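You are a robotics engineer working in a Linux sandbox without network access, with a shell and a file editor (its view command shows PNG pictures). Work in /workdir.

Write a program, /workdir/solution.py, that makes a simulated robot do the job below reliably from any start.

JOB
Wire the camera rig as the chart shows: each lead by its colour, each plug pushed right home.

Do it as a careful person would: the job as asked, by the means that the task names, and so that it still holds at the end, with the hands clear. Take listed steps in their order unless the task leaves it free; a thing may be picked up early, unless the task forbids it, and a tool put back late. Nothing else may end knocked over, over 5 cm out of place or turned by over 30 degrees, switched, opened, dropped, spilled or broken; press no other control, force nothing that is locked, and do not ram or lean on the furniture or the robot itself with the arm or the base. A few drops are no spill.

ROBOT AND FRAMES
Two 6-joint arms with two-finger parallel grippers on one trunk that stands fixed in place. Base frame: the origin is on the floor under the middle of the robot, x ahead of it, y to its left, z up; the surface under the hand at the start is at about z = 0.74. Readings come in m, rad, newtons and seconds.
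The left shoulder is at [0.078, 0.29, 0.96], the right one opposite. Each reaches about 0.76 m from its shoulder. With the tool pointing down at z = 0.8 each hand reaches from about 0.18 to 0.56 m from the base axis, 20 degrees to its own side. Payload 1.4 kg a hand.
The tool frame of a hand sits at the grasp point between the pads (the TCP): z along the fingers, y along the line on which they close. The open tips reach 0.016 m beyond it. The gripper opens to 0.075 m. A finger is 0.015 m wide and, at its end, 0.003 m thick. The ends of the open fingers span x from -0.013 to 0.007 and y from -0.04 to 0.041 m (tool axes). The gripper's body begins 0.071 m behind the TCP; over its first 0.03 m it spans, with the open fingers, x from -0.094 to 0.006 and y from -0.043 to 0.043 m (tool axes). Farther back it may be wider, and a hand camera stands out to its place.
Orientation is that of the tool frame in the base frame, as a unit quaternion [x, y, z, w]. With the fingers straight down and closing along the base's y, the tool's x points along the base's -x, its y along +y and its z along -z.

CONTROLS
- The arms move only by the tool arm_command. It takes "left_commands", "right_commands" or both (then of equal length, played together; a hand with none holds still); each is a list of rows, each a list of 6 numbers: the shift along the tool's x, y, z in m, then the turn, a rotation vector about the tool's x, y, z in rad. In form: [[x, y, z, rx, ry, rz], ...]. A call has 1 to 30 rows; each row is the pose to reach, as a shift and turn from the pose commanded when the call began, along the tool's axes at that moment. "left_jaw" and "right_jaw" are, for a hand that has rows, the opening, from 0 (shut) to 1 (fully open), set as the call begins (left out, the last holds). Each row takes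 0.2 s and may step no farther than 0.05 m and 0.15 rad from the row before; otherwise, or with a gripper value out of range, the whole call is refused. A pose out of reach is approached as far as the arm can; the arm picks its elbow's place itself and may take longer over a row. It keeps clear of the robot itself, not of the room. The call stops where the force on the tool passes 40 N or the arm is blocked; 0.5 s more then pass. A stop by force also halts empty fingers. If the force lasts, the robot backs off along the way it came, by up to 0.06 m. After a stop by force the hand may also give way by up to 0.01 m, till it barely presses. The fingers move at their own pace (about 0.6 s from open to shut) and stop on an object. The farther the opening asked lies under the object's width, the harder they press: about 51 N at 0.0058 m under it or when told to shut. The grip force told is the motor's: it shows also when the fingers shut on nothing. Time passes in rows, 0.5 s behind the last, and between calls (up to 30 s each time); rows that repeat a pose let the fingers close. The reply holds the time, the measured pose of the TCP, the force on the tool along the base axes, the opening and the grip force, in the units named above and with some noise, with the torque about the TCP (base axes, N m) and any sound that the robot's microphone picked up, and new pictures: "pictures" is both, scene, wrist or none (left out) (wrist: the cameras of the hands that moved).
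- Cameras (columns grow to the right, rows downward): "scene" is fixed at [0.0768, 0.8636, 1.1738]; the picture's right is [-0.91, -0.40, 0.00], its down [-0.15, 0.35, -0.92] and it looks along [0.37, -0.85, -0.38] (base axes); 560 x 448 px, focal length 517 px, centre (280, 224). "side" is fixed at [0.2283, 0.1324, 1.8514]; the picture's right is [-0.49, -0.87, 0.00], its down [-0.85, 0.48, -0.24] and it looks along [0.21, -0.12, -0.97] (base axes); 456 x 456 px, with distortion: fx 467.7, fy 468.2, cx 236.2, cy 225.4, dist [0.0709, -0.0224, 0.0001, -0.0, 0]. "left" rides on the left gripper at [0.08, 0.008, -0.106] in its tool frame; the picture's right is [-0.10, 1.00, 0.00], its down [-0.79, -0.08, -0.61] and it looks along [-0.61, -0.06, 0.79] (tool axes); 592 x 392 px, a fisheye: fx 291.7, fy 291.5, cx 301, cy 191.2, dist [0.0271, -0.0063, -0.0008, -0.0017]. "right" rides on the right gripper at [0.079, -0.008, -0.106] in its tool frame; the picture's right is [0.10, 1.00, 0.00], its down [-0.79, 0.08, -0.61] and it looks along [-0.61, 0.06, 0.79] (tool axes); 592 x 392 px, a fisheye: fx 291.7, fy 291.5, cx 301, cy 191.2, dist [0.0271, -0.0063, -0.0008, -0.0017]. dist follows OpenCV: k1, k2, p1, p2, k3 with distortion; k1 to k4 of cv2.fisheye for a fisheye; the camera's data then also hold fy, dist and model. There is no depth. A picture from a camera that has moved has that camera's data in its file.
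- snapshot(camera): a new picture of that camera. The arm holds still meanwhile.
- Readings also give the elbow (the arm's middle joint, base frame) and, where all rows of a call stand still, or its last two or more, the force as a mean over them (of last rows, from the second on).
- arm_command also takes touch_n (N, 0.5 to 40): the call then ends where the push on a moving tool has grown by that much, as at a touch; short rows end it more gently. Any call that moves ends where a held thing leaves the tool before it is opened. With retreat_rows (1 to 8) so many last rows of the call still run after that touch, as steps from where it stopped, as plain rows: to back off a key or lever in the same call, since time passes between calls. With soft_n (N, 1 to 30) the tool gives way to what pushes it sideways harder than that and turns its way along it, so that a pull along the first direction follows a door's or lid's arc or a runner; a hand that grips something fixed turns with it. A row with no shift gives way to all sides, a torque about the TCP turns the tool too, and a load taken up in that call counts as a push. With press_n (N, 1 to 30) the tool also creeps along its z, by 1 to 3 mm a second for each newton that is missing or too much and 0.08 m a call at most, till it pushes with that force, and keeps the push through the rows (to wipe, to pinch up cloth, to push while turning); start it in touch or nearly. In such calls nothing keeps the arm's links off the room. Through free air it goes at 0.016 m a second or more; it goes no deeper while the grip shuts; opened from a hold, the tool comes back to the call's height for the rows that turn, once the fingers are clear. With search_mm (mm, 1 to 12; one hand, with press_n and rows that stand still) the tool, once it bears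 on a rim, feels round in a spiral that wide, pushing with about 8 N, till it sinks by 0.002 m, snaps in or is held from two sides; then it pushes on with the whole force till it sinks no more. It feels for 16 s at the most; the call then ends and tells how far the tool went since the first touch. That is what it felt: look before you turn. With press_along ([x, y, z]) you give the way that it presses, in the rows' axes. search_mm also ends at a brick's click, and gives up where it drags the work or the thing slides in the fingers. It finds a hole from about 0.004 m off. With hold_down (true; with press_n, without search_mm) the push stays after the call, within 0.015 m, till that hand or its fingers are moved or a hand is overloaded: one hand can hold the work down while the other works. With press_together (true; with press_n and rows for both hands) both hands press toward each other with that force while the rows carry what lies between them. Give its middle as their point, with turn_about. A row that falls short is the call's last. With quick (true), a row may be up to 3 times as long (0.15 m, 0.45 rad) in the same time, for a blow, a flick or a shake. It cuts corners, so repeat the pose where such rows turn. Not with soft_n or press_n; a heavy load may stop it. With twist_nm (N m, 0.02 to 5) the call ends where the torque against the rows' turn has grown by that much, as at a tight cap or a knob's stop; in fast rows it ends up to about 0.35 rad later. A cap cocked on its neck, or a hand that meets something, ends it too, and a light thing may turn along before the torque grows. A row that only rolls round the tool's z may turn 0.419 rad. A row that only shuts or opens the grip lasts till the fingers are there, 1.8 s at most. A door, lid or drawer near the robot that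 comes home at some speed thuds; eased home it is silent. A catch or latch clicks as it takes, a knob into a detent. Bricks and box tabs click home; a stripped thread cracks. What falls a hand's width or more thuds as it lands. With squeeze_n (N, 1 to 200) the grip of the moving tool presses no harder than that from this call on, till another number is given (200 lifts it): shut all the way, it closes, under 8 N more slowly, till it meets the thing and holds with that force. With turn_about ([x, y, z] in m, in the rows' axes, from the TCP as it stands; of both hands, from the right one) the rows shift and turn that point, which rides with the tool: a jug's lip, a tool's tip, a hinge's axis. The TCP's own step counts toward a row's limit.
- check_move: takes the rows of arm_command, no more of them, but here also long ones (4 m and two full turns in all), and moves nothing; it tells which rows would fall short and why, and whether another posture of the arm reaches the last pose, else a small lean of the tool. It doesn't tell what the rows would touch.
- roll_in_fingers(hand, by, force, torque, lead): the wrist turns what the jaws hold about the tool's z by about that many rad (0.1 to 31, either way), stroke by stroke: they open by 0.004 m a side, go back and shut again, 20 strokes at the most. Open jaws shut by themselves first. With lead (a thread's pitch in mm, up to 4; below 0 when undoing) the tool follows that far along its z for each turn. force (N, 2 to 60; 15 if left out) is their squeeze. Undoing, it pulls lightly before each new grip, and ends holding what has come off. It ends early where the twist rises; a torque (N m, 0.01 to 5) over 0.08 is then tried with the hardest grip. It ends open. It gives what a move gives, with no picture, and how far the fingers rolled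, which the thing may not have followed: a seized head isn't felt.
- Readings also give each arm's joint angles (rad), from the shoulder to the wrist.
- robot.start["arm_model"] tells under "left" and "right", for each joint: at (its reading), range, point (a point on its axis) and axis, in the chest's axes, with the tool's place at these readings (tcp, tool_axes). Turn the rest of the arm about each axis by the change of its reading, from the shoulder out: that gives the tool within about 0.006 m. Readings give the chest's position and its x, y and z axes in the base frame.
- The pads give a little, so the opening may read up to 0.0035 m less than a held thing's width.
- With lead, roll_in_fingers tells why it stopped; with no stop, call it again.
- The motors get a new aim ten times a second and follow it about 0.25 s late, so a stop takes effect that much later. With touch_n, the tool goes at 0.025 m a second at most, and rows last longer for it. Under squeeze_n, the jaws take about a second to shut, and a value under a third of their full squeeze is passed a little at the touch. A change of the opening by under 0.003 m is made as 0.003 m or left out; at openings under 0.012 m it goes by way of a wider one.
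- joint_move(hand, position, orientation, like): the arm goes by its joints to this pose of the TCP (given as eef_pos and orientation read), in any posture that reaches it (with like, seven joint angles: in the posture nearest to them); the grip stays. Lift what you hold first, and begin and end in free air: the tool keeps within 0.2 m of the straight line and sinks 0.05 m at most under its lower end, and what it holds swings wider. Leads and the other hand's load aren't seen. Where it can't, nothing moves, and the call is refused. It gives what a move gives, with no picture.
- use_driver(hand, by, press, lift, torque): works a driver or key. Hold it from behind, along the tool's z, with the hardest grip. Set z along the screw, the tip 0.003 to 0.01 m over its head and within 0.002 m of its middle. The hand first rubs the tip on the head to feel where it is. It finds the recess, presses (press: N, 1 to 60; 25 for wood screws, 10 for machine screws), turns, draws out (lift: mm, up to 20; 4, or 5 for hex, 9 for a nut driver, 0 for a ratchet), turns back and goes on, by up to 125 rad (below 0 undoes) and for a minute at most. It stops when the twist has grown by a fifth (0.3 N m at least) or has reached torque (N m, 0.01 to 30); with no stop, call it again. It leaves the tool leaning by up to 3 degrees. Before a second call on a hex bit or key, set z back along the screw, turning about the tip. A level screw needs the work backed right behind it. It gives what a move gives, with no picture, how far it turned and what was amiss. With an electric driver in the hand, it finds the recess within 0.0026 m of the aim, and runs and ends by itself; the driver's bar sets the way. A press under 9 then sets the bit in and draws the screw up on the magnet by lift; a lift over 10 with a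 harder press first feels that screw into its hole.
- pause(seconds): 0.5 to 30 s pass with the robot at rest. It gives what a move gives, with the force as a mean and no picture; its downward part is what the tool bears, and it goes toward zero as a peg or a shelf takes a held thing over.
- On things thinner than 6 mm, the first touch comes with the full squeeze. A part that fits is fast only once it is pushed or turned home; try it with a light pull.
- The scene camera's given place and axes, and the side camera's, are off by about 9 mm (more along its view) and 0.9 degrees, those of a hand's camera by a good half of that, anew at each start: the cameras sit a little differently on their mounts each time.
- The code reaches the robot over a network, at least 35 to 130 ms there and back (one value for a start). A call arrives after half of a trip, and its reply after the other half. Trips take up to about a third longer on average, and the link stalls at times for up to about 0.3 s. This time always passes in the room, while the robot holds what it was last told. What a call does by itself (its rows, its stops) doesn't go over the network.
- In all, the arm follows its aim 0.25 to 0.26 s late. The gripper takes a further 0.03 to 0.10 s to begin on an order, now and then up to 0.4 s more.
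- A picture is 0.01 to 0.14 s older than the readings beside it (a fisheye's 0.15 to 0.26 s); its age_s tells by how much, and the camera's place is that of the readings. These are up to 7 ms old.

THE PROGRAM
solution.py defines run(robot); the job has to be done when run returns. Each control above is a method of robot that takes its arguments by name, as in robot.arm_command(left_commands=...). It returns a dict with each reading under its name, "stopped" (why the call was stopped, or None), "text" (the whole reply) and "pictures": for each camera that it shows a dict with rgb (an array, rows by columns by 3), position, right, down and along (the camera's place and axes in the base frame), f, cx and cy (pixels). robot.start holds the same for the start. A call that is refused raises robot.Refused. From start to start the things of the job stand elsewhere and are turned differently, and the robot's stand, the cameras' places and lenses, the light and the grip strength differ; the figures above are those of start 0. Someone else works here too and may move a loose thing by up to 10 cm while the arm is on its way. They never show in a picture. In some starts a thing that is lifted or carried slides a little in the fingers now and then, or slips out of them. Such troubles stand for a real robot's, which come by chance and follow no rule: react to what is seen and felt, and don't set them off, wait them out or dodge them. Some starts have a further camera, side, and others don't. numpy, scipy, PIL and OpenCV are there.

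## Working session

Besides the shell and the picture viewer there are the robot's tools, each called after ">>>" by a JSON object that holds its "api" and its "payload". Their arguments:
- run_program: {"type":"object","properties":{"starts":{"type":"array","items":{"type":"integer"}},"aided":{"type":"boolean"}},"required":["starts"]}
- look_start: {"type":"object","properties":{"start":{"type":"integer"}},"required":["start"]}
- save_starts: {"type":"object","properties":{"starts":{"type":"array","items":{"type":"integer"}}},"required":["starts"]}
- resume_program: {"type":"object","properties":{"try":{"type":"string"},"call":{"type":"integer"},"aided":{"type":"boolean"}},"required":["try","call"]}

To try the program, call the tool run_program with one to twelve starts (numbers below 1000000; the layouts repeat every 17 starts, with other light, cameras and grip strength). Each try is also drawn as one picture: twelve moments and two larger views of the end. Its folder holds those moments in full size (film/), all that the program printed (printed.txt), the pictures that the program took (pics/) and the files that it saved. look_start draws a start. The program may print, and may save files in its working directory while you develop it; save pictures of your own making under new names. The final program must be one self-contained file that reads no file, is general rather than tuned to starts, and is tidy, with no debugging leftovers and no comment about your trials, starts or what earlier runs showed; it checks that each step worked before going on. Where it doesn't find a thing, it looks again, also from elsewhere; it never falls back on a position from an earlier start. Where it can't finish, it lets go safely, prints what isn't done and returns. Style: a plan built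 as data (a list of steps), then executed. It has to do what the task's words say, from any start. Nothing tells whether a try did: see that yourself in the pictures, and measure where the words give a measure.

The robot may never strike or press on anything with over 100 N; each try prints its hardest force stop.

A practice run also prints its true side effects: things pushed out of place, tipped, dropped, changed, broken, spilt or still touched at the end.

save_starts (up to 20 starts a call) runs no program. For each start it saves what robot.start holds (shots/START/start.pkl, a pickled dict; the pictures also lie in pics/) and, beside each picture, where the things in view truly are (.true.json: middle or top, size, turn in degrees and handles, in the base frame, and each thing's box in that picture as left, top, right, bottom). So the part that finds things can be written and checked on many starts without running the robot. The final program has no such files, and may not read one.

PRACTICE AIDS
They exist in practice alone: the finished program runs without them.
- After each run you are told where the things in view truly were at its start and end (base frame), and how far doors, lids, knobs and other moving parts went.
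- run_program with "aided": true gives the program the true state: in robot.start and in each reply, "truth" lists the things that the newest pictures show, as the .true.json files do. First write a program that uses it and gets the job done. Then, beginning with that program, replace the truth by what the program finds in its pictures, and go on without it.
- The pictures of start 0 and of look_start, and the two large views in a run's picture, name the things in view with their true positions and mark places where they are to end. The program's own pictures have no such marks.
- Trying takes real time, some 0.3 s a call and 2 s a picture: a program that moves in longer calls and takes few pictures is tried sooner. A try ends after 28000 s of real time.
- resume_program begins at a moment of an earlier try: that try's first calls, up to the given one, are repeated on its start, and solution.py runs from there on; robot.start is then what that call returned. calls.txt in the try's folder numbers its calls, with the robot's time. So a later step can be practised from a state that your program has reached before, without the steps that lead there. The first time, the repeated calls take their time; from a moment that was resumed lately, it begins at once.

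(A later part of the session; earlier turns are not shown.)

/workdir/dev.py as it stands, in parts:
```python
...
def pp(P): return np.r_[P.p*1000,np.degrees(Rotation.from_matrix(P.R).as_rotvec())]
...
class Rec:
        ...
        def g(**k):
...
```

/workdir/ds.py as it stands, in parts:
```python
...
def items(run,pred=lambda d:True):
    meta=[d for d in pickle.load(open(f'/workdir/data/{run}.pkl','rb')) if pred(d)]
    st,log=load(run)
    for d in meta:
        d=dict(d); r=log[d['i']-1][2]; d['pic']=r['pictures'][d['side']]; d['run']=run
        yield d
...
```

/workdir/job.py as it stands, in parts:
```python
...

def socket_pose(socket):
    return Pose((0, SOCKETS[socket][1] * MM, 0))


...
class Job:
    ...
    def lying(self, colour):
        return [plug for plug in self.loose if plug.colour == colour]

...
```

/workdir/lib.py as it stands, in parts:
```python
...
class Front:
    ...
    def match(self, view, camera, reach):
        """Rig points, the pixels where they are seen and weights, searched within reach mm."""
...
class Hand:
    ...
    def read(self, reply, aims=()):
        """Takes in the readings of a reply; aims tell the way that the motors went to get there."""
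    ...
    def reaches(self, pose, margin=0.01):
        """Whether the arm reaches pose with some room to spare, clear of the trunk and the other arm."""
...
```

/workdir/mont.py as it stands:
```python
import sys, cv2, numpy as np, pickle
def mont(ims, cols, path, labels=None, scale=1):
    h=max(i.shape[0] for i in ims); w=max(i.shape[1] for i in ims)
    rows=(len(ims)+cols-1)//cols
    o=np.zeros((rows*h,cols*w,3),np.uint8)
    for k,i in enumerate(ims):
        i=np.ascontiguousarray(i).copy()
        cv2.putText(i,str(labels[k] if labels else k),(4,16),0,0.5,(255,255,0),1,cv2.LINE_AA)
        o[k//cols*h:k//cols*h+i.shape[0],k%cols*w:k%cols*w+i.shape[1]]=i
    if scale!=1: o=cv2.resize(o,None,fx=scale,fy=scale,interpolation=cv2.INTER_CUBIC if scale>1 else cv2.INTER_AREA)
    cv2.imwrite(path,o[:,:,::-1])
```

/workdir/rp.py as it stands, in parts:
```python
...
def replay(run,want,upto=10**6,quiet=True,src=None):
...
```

View /workdir/v/a.png

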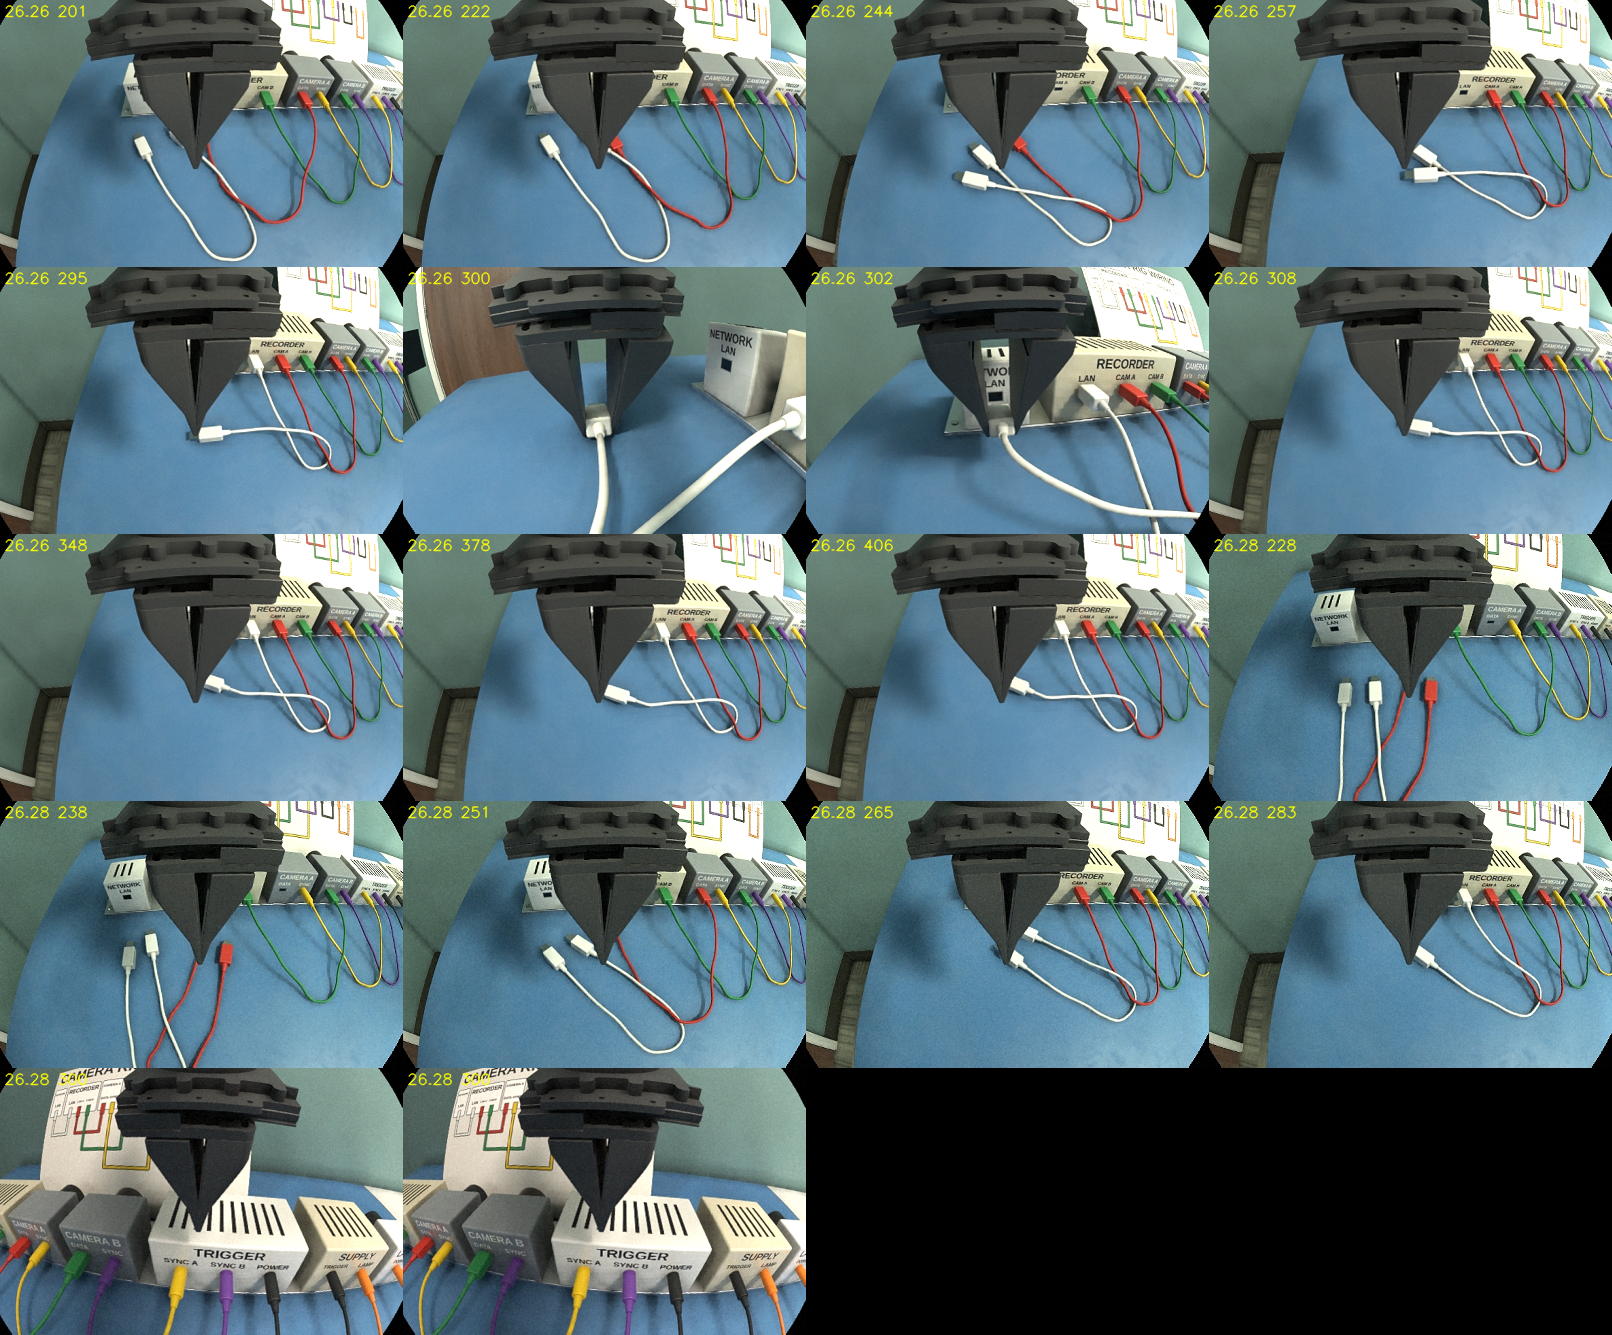

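```bash
cd /workdir; cat nv.py t23.py rp.py | head -90; cat > an6.py <<'EOF'
"""all tows: python an6.py RUN..."""
import sys,re,glob
import numpy as np
for run in sys.argv[1:]:
  for d in sorted(glob.glob(f'runs/{int(run):03d}_*'),key=lambda d:int(d.split('start')[1])):
    L=open(d+'/out.txt').read().split('\n'); out=[]; cur=None; last={}
    for l in L:
        m=re.match(r'\[(\d+)\] ===== (\w+) (.*?) \[',l)
        if m: cur=m[2]
        if ' note ' in l[:14]:
            P={}
            for c,x,y,a in re.findall(r'(\w\w)E?\((-?\d+),(-?\d+),(-?\d+)',l): P.setdefault(c,[]).append((int(x),int(y),int(a)))
            for c in P:
                if len(P[c])==2: last[c]=P[c]
        m=re.match(r'\[(\d+)\] tow (\w+) \w+ \[([^]]*)\] \[([^]]*)\]',l)
        if m: t=(int(m[1]),m[2],np.array(m[3].split(),float),float(m[4].split()[0]))
        m=re.match(r'\[(\d+)\] put down \[([^]]*)\]',l)
        if m and cur and t and t[1]!=cur:
            q=np.array(m[2].split(),float); c=t[1][:2]
            mate=max(last.get(c,[(0,0,0)]),key=lambda p:np.hypot(p[0]-t[2][0],p[1]-t[2][1]))
            out.append(f"{c}({t[2][0]:.0f},{t[2][1]:.0f},{t[2][5]:.0f})>({q[0]:.0f},{q[1]:.0f}) m({mate[0]},{mate[1]}){'X'*int((mate[1]>t[2][1])!=(mate[1]>q[1]))}")
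            t=None
    print(d.split('start')[1],' | '.join(out))
EOF
python an6.py 25 26
```

```text
import pickle,re
from lib import *
from dev import rundir
def mkview(v):
    V=View.__new__(View); L=Lens.__new__(Lens); L.f,L.centre,L.k=v['lens']; V.lens=L; V.camera=Pose(*v['cam'])
    V.rgb=v['rgb'].astype(np.float32); sh=V.rgb.shape[:2]; un=lambda k:np.unpackbits(v[k])[:sh[0]*sh[1]].reshape(sh)
    V.free,V.open,V.glaring=un('free'),un('open'),un('glaring')>0; V._paint=None; V.tag=v['tag']
    return V
def views(r): return {i:mkview(v) for i,v in pickle.load(open(f'data/n{r}.pkl','rb')).items()}
def seats(r):
    o={}
    for l in open(rundir(r)+'/out.txt'):
        m=re.match(r'\[(\d+)\] seat (\D+) \d+ .* ([\d.]+) ([\d.]+) \[',l)
        if m and float(m[4])>.5: o.setdefault(m[2],int(m[1]))
    return o
"""cache note/seat views of run 23 -> data/n*.pkl"""
import sys,re
from rp import *
for r in sys.argv[1:]:
    g=replay(r,lambda i,t:t in('note','seat'),10**6)
    out={}
    for i,t,v,p in D.views:
        out[i]=dict(rgb=np.clip(v.rgb,0,255).astype(np.uint8),free=np.packbits(v.free),open=np.packbits(v.open),glaring=np.packbits(v.glaring),cam=(v.camera.p,v.camera.R),lens=(v.lens.f,v.lens.centre,v.lens.k),plugs=[(s.kind,P.p,P.R) for s,P in p],tag=t)
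    pickle.dump(out,open(f'data/n{r}.pkl','wb')); print(r,len(out)); D.views=[]
"""python rp.py RUN "[calls]" [crop] [scale] [cols]: replays a run with its own code and draws views"""
import sys, io, contextlib
from dev import *
from mont import mont
def replay(run,want,upto=10**6,quiet=True,src=None):
    g={'__name__':'x'}; exec(compile(src or open(rundir(run)+'/solution.py').read(),'sol','exec'),g)
    D.store=want; D.views=[]
    try:
        with contextlib.redirect_stdout(io.StringIO() if quiet else sys.stdout): harness(g['_run'],None,run,upto)
    except EOFError as e:
        tb=e.__traceback__
        while tb:
            if 'job' in tb.tb_frame.f_locals: g['JOB']=tb.tb_frame.f_locals['job']
            tb=tb.tb_next
    return g
if __name__=='__main__':
    idx=eval(sys.argv[2]); crop=eval(sys.argv[3]) if len(sys.argv)>3 else None
    sc=float(sys.argv[4]) if len(sys.argv)>4 else (2.5 if crop else 1)
    g=replay(sys.argv[1],lambda i,t:i in idx,max(idx)); F=g['Front']()
    V=list({i:(i,t,v,p) for i,t,v,p in D.views}.values())
    mont([show(v,p,sc,crop,front=F) for i,t,v,p in V],int(sys.argv[5]) if len(sys.argv)>5 else 3,'v/a.png',[f'{i} {t}' for i,t,v,p in V])
0 ye(-44,-21,-1)>(-56,79) m(-40,29)X
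1 ye(-30,-32,-8)>(-86,20) m(-23,18)X | ye(-51,1,15)>(-98,93) m(-34,19)X | gr(-15,111,39)>(-104,155) m(-40,154)X | re(-109,194,7)>(-56,246) m(-115,243)X
2 ye(-106,-16,14)>(-56,32) m(-118,31)X | re(-18,232,11)>(-56,324) m(-28,281)X
3 pu(-124,-173,-16)>(-140,-145) m(-110,-125) | ye(-84,-11,-13)>(-116,17) m(-72,38) | gr(-117,90,-34)>(-134,118) m(-89,133) | re(-126,199,-15)>(-140,227) m(-103,245)
4 pu(-118,-182,-32)>(-116,-102) m(-97,-133)X | ye(-29,-7,23)>(-128,41) m(-52,38)X | gr(-33,101,-15)>(-56,129) m(-20,149) | re(-73,221,-25)>(-104,265) m(-52,266)
5 bl(-95,-285,-5)>(-56,-257) m(-91,-235) | ye(-100,-31,18)>(-56,37) m(-115,16)X | gr(-42,98,-11)>(-56,130) m(-58,69) | gr(-58,69,-4)>(-110,185) m(-56,125)X | re(-39,206,37)>(-104,262) m(-67,248)X | re(-116,248,93)>(-140,204) m(-39,206)X | re(-157,223,88)>(-122,211) m(-173,225) | re(-132,219,73)>(-128,263) m(-172,222)X | re(-176,249,75)>(-56,325) m(-140,267)X
6 bl(-30,-280,-20)>(-56,-252) m(-12,-233) | ye(-142,-45,-24)>(-62,15) m(-129,11)X | gr(-37,118,29)>(-110,178) m(-93,132)X | gr(-134,133,92)>(-140,165) m(-103,123) | gr(-98,123,56)>(-104,151) m(-146,157) | re(-56,199,-17)>(-92,239) m(-41,247) | re(-81,223,-11)>(-122,251) m(-44,247)X
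7 ye(-141,-0,23)>(-86,28) m(-161,45) | gr(-107,97,-10)>(-140,129) m(-98,146) | re(-88,212,-13)>(-116,240) m(-77,260)
8 bl(-129,-267,37)>(-56,-231) m(-162,-226) | ye(-83,-8,7)>(-56,24) m(-78,45)
9 gr(-96,103,-24)>(-110,131) m(-75,148) | wh(-47,317,37)>(-62,345) m(-57,399) | wh(-58,343,48)>(-56,371) m(-57,399)
10 bl(-51,-283,-15)>(-80,-255) m(-37,-235)
11 bl(-43,-293,2)>(-98,-261) m(-43,-243) | pu(-72,-164,-26)>(-86,-136) m(-50,-119) | ye(-69,-28,-8)>(-122,8) m(-62,21) | gr(-52,113,15)>(-56,141) m(-65,161) | re(-74,217,-21)>(-92,245) m(-56,264) | wh(-18,212,5)>(-116,316) m(-87,369)
12 bl(-16,-289,6)>(-80,-257) m(-20,-240) | ye(-79,-33,19)>(-140,47) m(-96,14)X | gr(-15,96,6)>(-56,192) m(-20,146)X
13 gr(-108,103,-11)>(-128,135) m(-94,150) | re(-96,218,38)>(-92,258) m(-127,256)X
14 gr(-109,94,1)>(-140,126) m(-117,137)
15 ye(-115,-30,-31)>(-140,14) m(-94,16) | gr(-107,90,-6)>(-140,122) m(-94,135) | re(-80,214,-6)>(-122,246) m(-74,264)
16 ye(-38,-30,-25)>(-80,18) m(-16,15)X | gr(-71,118,21)>(-62,146) m(-87,165) | re(-30,218,-2)>(-74,250) m(-28,268)
18 ye(-30,-32,-8)>(-86,16) m(-23,18) | ye(-47,-2,13)>(-92,94) m(-33,19)X | ye(-78,95,39)>(-110,151) m(-34,19) | gr(-12,112,32)>(-92,156) m(-40,155)X | re(-109,194,7)>(-56,246) m(-115,243)X
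21 pu(-118,-182,-32)>(-116,-102) m(-97,-134)X | ye(-28,-7,23)>(-128,41) m(-52,38)X | gr(-33,100,-15)>(-56,128) m(-20,149) | re(-73,220,-25)>(-86,248) m(-52,266) | ye(-116,78,75)>(-134,262) m(-77,17) | ye(-141,249,88)>(-62,345) m(-77,17) | ye(-48,268,115)>(-48,268) m(-77,17) | ye(-45,275,133)>(-45,275) m(-77,17)
22 ye(-100,-31,18)>(-56,17) m(-115,16)X | ye(-66,24,34)>(-116,180) m(-100,41)X | gr(-58,69,-4)>(-56,153) m(-42,98)X | gr(-43,98,-12)>(-80,282) m(-57,154)X | re(-35,204,17)>(-56,312) m(-60,246)X | re(-44,254,36)>(-122,290) m(-140,275)X
23 bl(-30,-280,-20)>(-56,-252) m(-12,-232) | ye(-142,-45,-24)>(-62,15) m(-129,11)X | gr(-37,117,28)>(-110,177) m(-92,132)X | gr(-136,130,92)>(-140,162) m(-108,121) | gr(-103,120,56)>(-110,148) m(-151,157) | gr(-123,138,71)>(-80,162) m(-163,146)X | re(-56,199,-17)>(-98,239) m(-41,247)
26 ye(-141,-2,-22)>(-140,26) m(-123,43) | gr(-95,103,-24)>(-110,131) m(-75,148) | wh(-47,311,36)>(-62,339) m(-56,400) | wh(-59,336,46)>(-62,364) m(-56,400) | wh(-61,363,55)>(-122,403) m(-57,400)X
28 bl(-43,-294,2)>(-92,-262) m(-43,-243) | pu(-72,-164,-26)>(-86,-136) m(-50,-119) | ye(-69,-28,-8)>(-116,8) m(-62,21) | gr(-52,113,15)>(-56,141) m(-65,161) | re(-74,217,-21)>(-92,245) m(-56,264) | wh(-87,322,1)>(-56,350) m(-87,365)
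29 bl(-16,-289,5)>(-86,-257) m(-21,-239) | ye(-80,-33,19)>(-140,47) m(-96,14)X | gr(-15,96,6)>(-56,192) m(-20,146)X
```

```bash
cd /workdir; df -h . | tail -1; du -sh runs data; python -c "import mujoco" 2>&1 | tail -1; cat > t26.py <<'EOF'
import sys,time
from rp import *
for r,n in (('25.0',246),('26.14',240),('26.15',272)):
    t=time.time(); g=replay(r,lambda i,t:False,n); J=g['JOB']
    print(r,round(time.time()-t))
    for s in J.courses:
        c=g['COURSES'][J.courses[s].argmax()]*1e3
        print('  ',s.ljust(16),J.wiring[s].ljust(7),np.array([np.interp(-x,-c[:,0],c[:,1]) for x in (-60,-80,-100,-120,-140,-160,-180)]),round(J.courses[s].max(),2))
EOF
python t26.py
```

```text
/dev/vda        252G   12G   70G  15% /
8.9G	runs
1.2G	data
25.0 65
   NETWORK/LAN      white   [0.0 0.0 0.0 0.0 0.0 0.0 0.0] 0.0
   RECORDER/LAN     white   [0.0 0.0 0.0 0.0 0.0 0.0 0.0] 0.38
   RECORDER/CAM A   red     [ -0.8  -3.6  -8.6 -15.9 -25.9 -39.1 -51.0] 0.32
   RECORDER/CAM B   green   [ -1.4  -6.6 -16.3 -32.2 -60.3 -82.7 -82.7] 0.42
   CAMERA A/DATA    red     [ 1.2  3.4  6.4 10.3 15.0 20.7 27.3] 0.31
   CAMERA A/SYNC    yellow  [  -6.6  -20.4  -47.6 -113.4 -113.4 -113.4 -113.4] 0.07
   CAMERA B/DATA    green   [ 0.0  2.3  7.2 15.0 26.1 41.4 53.3] 0.35
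   CAMERA B/SYNC    purple  [ 5.1 12.4 21.2 31.7 44.1 58.7 66.6] 0.29
   TRIGGER/SYNC A   yellow  [ 5.0 14.6 29.5 53.2 97.7 97.7 97.7] 0.33
   TRIGGER/SYNC B   purple  [ 0.5  2.1  5.1  9.3 14.8 21.8 30.3] 0.02
   TRIGGER/POWER    black   [  0.4  -0.2  -2.0  -5.2  -9.6 -15.4 -22.6] 0.03
   SUPPLY/TRIGGER   black   [  2.1   3.0   2.3  -0.1  -4.2 -10.2 -18.0] 0.5
   SUPPLY/LAMP      orange  [  0.3  -0.9  -3.7  -8.3 -14.7 -23.1 -33.8] 0.54
   LAMP/POWER       orange  [0.0 0.0 0.0 0.0 0.0 0.0 0.0] 0.45
26.14 73
   NETWORK/LAN      white   [0.0 0.0 0.0 0.0 0.0 0.0 0.0] 0.0
   RECORDER/LAN     white   [0.2 0.7 1.7 3.1 4.8 7.1 9.7] 0.4
   RECORDER/CAM A   red     [ -1.5  -4.8  -9.9 -16.8 -25.8 -37.1 -48.5] 0.2
   RECORDER/CAM B   green   [ -3.5  -9.7 -18.4 -30.0 -45.2 -65.2 -70.9] 0.4
   CAMERA A/DATA    red     [ 1.2  3.4  6.4 10.3 15.0 20.7 27.3] 0.37
   CAMERA A/SYNC    yellow  [ -3.1 -10.0 -21.3 -38.9 -68.4 -87.3 -87.3] 0.13
   CAMERA B/DATA    green   [ 1.1  5.0 12.2 23.3 39.4 63.9 68.3] 0.28
   CAMERA B/SYNC    purple  [  0.7  -1.1  -5.9 -14.1 -26.3 -44.3 -55.4] 0.53
   TRIGGER/SYNC A   yellow  [ 2.4  6.8 13.1 21.3 31.7 44.7 55.5] 0.36
   TRIGGER/SYNC B   purple  [ 1.2  3.4  6.4 10.3 15.0 20.7 27.3] 0.5
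   TRIGGER/POWER    black   [  2.2   1.4  -3.3 -12.4 -27.4 -53.2 -59.0] 0.43
   SUPPLY/TRIGGER   black   [0.0 0.0 0.0 0.0 0.0 0.0 0.0] 0.49
   SUPPLY/LAMP      orange  [  0.9  -0.4  -4.1 -10.6 -20.2 -33.6 -46.5] 0.48
   LAMP/POWER       orange  [-0.6 -0.5  0.4  2.1  4.6  8.0 12.3] 0.42
26.15 80
   NETWORK/LAN      white   [0.0 0.0 0.0 0.0 0.0 0.0 0.0] 0.0
   RECORDER/LAN     white   [ -1.4  -4.1  -8.1 -13.5 -20.3 -28.5 -38.4] 0.74
   RECORDER/CAM A   red     [ -3.8  -8.6 -13.9 -19.7 -25.9 -32.6 -39.8] 0.49
   RECORDER/CAM B   green   [ -2.0  -7.1 -15.6 -28.3 -46.9 -74.5 -74.5] 0.47
   CAMERA A/DATA    red     [ 0.5  2.1  5.1  9.3 14.8 21.8 30.3] 0.39
   CAMERA A/SYNC    yellow  [ -1.4  -6.6 -16.3 -32.2 -60.3 -82.7 -82.7] 0.54
   CAMERA B/DATA    green   [ 1.7  5.6 11.7 20.4 31.9 47.0 57.8] 0.29
   CAMERA B/SYNC    purple  [  0.7  -1.1  -5.9 -14.1 -26.3 -44.3 -55.4] 0.51
   TRIGGER/SYNC A   yellow  [ 1.8  6.3 13.6 24.2 38.8 59.2 66.5] 0.35
   TRIGGER/SYNC B   purple  [-0.1  1.6  5.5 11.6 20.2 31.7 44.0] 0.15
   TRIGGER/POWER    black   [ -0.3  -1.4  -3.4  -6.1  -9.8 -14.3 -19.7] 0.47
   SUPPLY/TRIGGER   black   [  1.3   1.8   1.0  -1.1  -4.4  -9.0 -15.0] 0.48
   SUPPLY/LAMP      orange  [ -0.5  -2.1  -5.1  -9.3 -14.8 -21.8 -30.3] 0.44
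   LAMP/POWER       orange  [-0.7 -1.2 -1.3 -1.0 -0.2  0.9  2.5] 0.4
```

```bash
cd /workdir; cat > t27.py <<'EOF'
import sys,time
from rp import *
g=replay('26.21',lambda i,t:False,22); J=g['JOB']
sh=J.shapes['yellow']; grip=g['Grip'](sh)
for side in ('left','right'):
    h=J.hands[side]; print(side,pp(h.base))
    print('sockets',[s for s in g['SOCKETS'] if h.reaches(g['socket_pose'](s)@grip.tool,0.025)])
    for x in (-0.06,-0.1,-0.15,-0.2):
        o=[]
        for y in np.arange(-0.2,0.45,0.05)*h.sign:
            ok=[a for a in range(-110,111,10) if h.reaches(sh.lying(x,y,np.radians(a))@grip.tool)]
            o.append(f'{y*1e3:.0f}:{min(ok)}..{max(ok)}' if ok else f'{y*1e3:.0f}:-')
        print(x,' '.join(o))
h=J.hands['left']; print(h.chain.limits)
EOF
python t27.py
```

```text
left [-530.7    3.8 -789.0    0.1   -0.6    0.3]
sockets ['NETWORK/LAN', 'RECORDER/LAN', 'RECORDER/CAM A', 'RECORDER/CAM B', 'CAMERA A/DATA', 'CAMERA A/SYNC', 'CAMERA B/DATA', 'CAMERA B/SYNC']
-0.06 -200:- -150:-50..-50 -100:-90..0 -50:-100..20 -0:-110..50 50:-110..70 100:-110..80 150:-110..80 200:-110..90 250:-100..90 300:-100..100 350:-90..110 400:-80..110
-0.1 -200:- -150:-90..-10 -100:-110..10 -50:-110..30 -0:-110..50 50:-110..70 100:-110..70 150:-110..80 200:-110..90 250:-100..90 300:-100..100 350:-90..110 400:-80..110
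-0.15 -200:-80..-40 -150:-110..-10 -100:-110..10 -50:-110..30 -0:-110..60 50:-110..60 100:-110..70 150:-110..80 200:-110..80 250:-100..90 300:-90..100 350:-90..110 400:-80..110
-0.2 -200:-110..-40 -150:-110..-40 -100:-110..-40 -50:-110..-40 -0:-110..50 50:-110..60 100:-110..60 150:-110..70 200:-110..80 250:-100..90 300:-90..100 350:-80..110 400:-70..110
right [-546.4    4.2 -789.5   -0.1   -0.7    0.2]
sockets ['CAMERA B/SYNC', 'TRIGGER/SYNC A', 'TRIGGER/SYNC B', 'TRIGGER/POWER', 'SUPPLY/TRIGGER', 'SUPPLY/LAMP', 'LAMP/POWER']
-0.06 200:- 150:- 100:0..80 50:-20..100 0:-40..110 -50:-60..110 -100:-80..110 -150:-80..110 -200:-90..110 -250:-90..110 -300:-100..100 -350:-110..90 -400:-110..90
-0.1 200:- 150:10..80 100:-10..100 50:-30..110 0:-60..110 -50:-70..110 -100:-70..110 -150:-80..110 -200:-80..110 -250:-90..110 -300:-100..100 -350:-110..90 -400:-110..80
-0.15 200:30..80 150:10..110 100:-10..110 50:-30..110 0:-60..110 -50:-60..110 -100:-70..110 -150:-80..110 -200:-80..110 -250:-90..110 -300:-100..100 -350:-110..90 -400:-110..80
-0.2 200:30..110 150:20..110 100:20..110 50:-30..110 0:-50..110 -50:-60..110 -100:-60..110 -150:-70..110 -200:-80..110 -250:-90..100 -300:-100..100 -350:-110..90 -400:-110..80
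[[-2.6  3.0]
 [-1.5  2.1]
 [ 0.0  3.1]
 [-1.5  1.5]
 [ 0.0  3.1]
 [-2.1  2.1]]
```

```bash
cd /workdir; cat > an7.py <<'EOF'
"""feel/push/seat statistics"""
import sys,re,glob,collections
import numpy as np
np.set_printoptions(suppress=True,precision=2,linewidth=200)
F=collections.defaultdict(list); N=collections.defaultdict(list); S=collections.defaultdict(list)
for run in sys.argv[1:]:
  for d in sorted(glob.glob(f'runs/{int(run):03d}_*'),key=lambda d:int(d.split('start')[1])):
    seq=None
    for l in open(d+'/out.txt'):
        m=re.match(r'\[(\d+)\] ===== (\w+) (.*?) \[',l)
        if m: seq=[]; N[m[2]].append((d.split('start')[1],m[1],m[3],seq))
        m=re.match(r'\[(\d+)\] push ([\d.]+) .* nose \[([^]]*)\] \[([^]]*)\]',l)
        if m: seq.append((float(m[2]),np.array(m[3].split(),float),np.array(m[4].split(),float),'snap' in l))
        m=re.match(r'\[(\d+)\] seat (\D+) (\d+) \[([^]]*)\] ([\d.]+) ([\d.]+)',l)
        if m and float(m[6])>.5 and float(m[5])>.5: S[m[2]].append(np.array(m[4].split(),float))
for c,L in N.items():
    L=[x for x in L if x[3]]
    if not L: continue
    print(c,len(L),'feels',sorted(collections.Counter(sum(p[0]<10 for p in x[3]) for x in L).items()),'pushes',sorted(collections.Counter(sum(p[0]>10 for p in x[3]) for x in L).items()))
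    ok=np.array([[p for p in x[3] if p[0]<10][-1][1] for x in L if x[3][-1][0]>10]); print('   entered at',ok.mean(0),ok.std(0))
    e=np.array([np.r_[x[3][-1][1],x[3][-1][2]] for x in L if x[3][-1][0]>10]); print('   end',e.mean(0),e.std(0),'min',np.sort(e[:,0])[:4])
    for x in L:
        if sum(p[0]<10 for p in x[3])>2 or sum(p[0]>10 for p in x[3])>2: print('     ',x[:3],' '.join((f'({p[1][1]},{p[1][2]})' if p[0]<10 else f'P{p[1][0]}/{p[2][1]}'+'*'*p[3]) for p in x[3]))
for s,v in S.items(): v=np.array(v); print(s.ljust(16),len(v),v[:,0].mean().round(2),v[:,0].std().round(2),np.sort(v[:,0])[:5],'yaw',np.sort(abs(v[:,5]))[-4:])
EOF
python an7.py 25 26
```

```text
orange 48 feels [(1, 47), (2, 1)] pushes [(1, 48)]
   entered at [1.54 0.13 0.69] [0.49 0.17 0.28]
   end [ 8.62 -0.03  1.58 -0.19 -1.62  0.07] [0.39 0.24 0.5  0.21 0.64 0.18] min [7.9 7.9 7.9 8.1]
black 48 feels [(1, 43), (2, 5)] pushes [(1, 48)]
   entered at [ 1.48 -0.19  0.77] [0.45 0.23 0.43]
   end [ 8.77 -0.23  1.35  0.16 -2.53 -0.16] [0.29 0.22 0.54 0.27 0.93 0.25] min [8.2 8.3 8.3 8.3]
purple 48 feels [(1, 38), (2, 9), (3, 1)] pushes [(1, 48)]
   entered at [ 2.   -0.06  0.64] [0.81 0.21 0.49]
   end [11.81 -0.09  1.98  0.5  -2.42 -0.27] [0.66 0.22 0.68 0.43 0.73 0.3 ] min [10.8 10.8 10.9 11. ]
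      ('26', '83', 'TRIGGER/SYNC B') (-0.0,1.6) (0.3,-0.0) (0.3,-1.1) P13.7/-2.3*
yellow 47 feels [(1, 38), (2, 8), (4, 1)] pushes [(1, 45), (2, 1), (3, 1)]
   entered at [1.95 0.03 0.9 ] [0.58 0.2  0.33]
   end [11.74  0.03  2.08 -0.03 -2.31  0.03] [0.62 0.24 0.63 0.64 0.66 0.5 ] min [10.8 10.9 10.9 10.9]
      ('18', '179', 'TRIGGER/SYNC A') (0.1,1.3) (-0.1,0.9) (0.3,-0.8) (-0.2,0.9) P11.9/-2.5*
      ('22', '170', 'CAMERA A/SYNC') (0.4,1.3) (0.3,1.5) P5.9/-0.9 P7.0/-1.2 P11.3/-2.4*
green 47 feels [(1, 44), (2, 3)] pushes [(1, 47)]
   entered at [1.54 0.04 0.21] [0.28 0.35 0.38]
   end [ 8.43  0.1   0.84 -0.18 -1.42  0.05] [0.27 0.18 0.74 0.32 0.68 0.22] min [7.8 7.8 8.  8. ]
red 48 feels [(1, 45), (2, 3)] pushes [(1, 48)]
   entered at [1.54 0.05 0.25] [0.39 0.31 0.29]
   end [ 8.49 -0.05  1.16 -0.12 -1.53 -0.04] [0.33 0.17 0.71 0.29 0.39 0.24] min [7.7 7.9 8.  8. ]
white 46 feels [(1, 32), (2, 7), (3, 2), (5, 1), (7, 2), (8, 2)] pushes [(0, 2), (1, 41), (2, 1), (3, 2)]
   entered at [ 1.99 -0.03 -0.18] [0.81 0.33 0.52]
   end [10.81  0.23  1.5   0.1  -2.19 -0.25] [0.6  0.42 0.95 0.3  0.43 0.27] min [ 9.3  9.5  9.9 10. ]
      ('0', '233', 'NETWORK/LAN') (-0.1,-1.0) (-0.5,0.7) (0.5,-0.4) P11.0/-2.4*
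      ('7', '240', 'NETWORK/LAN') (-0.2,0.2) (-1.4,0.9) (0.2,-0.7) P10.7/-1.8*
      ('15', '228', 'RECORDER/LAN') (0.4,0.5) (-0.2,0.4) P6.7/-1.9 P8.4/-2.3 P11.1/-3.4*
      ('15', '247', 'NETWORK/LAN') (-0.4,0.1) (-0.3,0.2) (-0.3,0.0) (-1.2,1.0) (0.3,1.4) (-0.9,0.5) (0.3,-1.7) P11.3/-1.9*
      ('16', '232', 'RECORDER/LAN') (-0.0,-0.5) (-0.0,1.5) (-0.1,0.2) (0.2,1.8) (0.2,1.1) (-2.6,0.4) (0.2,-0.8) P10.9/-2.9*
      ('22', '343', 'RECORDER/LAN') (-0.0,0.2) (0.1,0.5) (-0.1,-0.0) (0.3,1.2) (-0.0,0.1) P11.2/-2.1*
      ('26', '257', 'RECORDER/LAN') (0.5,0.1) (-0.3,0.7) (0.1,0.0) (0.5,1.3) (0.2,0.5) (-2.0,0.7) (0.1,-2.0) (-0.2,0.7) P11.5/-2.1*
      ('26', '406', 'NETWORK/LAN') (-1.1,-0.7) (0.4,1.1) (0.5,0.3) (-0.6,1.3) (0.8,0.1) (-1.0,0.3) (0.0,-1.8) (-1.5,2.7)
      ('28', '265', 'RECORDER/LAN') (0.3,0.8) P6.7/-1.5 P8.9/-1.9 P9.5/-2.3*
LAMP/POWER       54 0.45 1.4 [-6.8 -6.3 -0.1  0.   0.2] yaw [1.  1.1 1.1 1.2]
SUPPLY/LAMP      54 0.33 1.5 [-7.1 -7.  -0.5 -0.4 -0.4] yaw [0.8 0.8 0.8 0.9]
SUPPLY/TRIGGER   53 0.99 1.27 [-8.   0.6  0.7  0.8  0.8] yaw [0.7 0.8 0.8 1.1]
TRIGGER/POWER    52 1.19 0.27 [0.6 0.7 0.8 0.8 0.9] yaw [0.9 0.9 1.  1.2]
TRIGGER/SYNC B   51 0.51 0.36 [-0.7 -0.3 -0.1 -0.1  0.1] yaw [1.  1.1 1.1 1.4]
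CAMERA B/SYNC    51 0.53 0.34 [-0.8 -0.1 -0.   0.1  0.1] yaw [1.1 1.1 1.2 1.5]
TRIGGER/SYNC A   51 0.81 0.31 [-0.1  0.3  0.3  0.4  0.5] yaw [0.7 0.7 0.7 0.8]
CAMERA A/SYNC    49 1.1 0.21 [0.6 0.7 0.7 0.8 0.9] yaw [0.8 0.8 0.9 1. ]
CAMERA B/DATA    51 0.59 0.48 [0.  0.1 0.1 0.1 0.1] yaw [1.1 1.1 1.2 1.3]
RECORDER/CAM B   48 0.69 0.52 [-0.  -0.   0.1  0.1  0.2] yaw [1.4 1.7 2.2 2.3]
CAMERA A/DATA    51 0.76 0.4 [-0.5  0.1  0.3  0.3  0.3] yaw [0.6 0.6 1.1 1.3]
RECORDER/CAM A   48 0.41 0.83 [-2.  -1.2 -1.1 -0.4 -0.4] yaw [0.9 2.5 2.9 5.2]
RECORDER/LAN     45 -0.19 0.51 [-1.6 -1.2 -1.2 -0.9 -0.8] yaw [0.7 0.7 0.8 0.9]
NETWORK/LAN      47 0.11 0.46 [-0.9 -0.7 -0.4 -0.4 -0.3] yaw [0.6 0.6 0.7 0.7]
```

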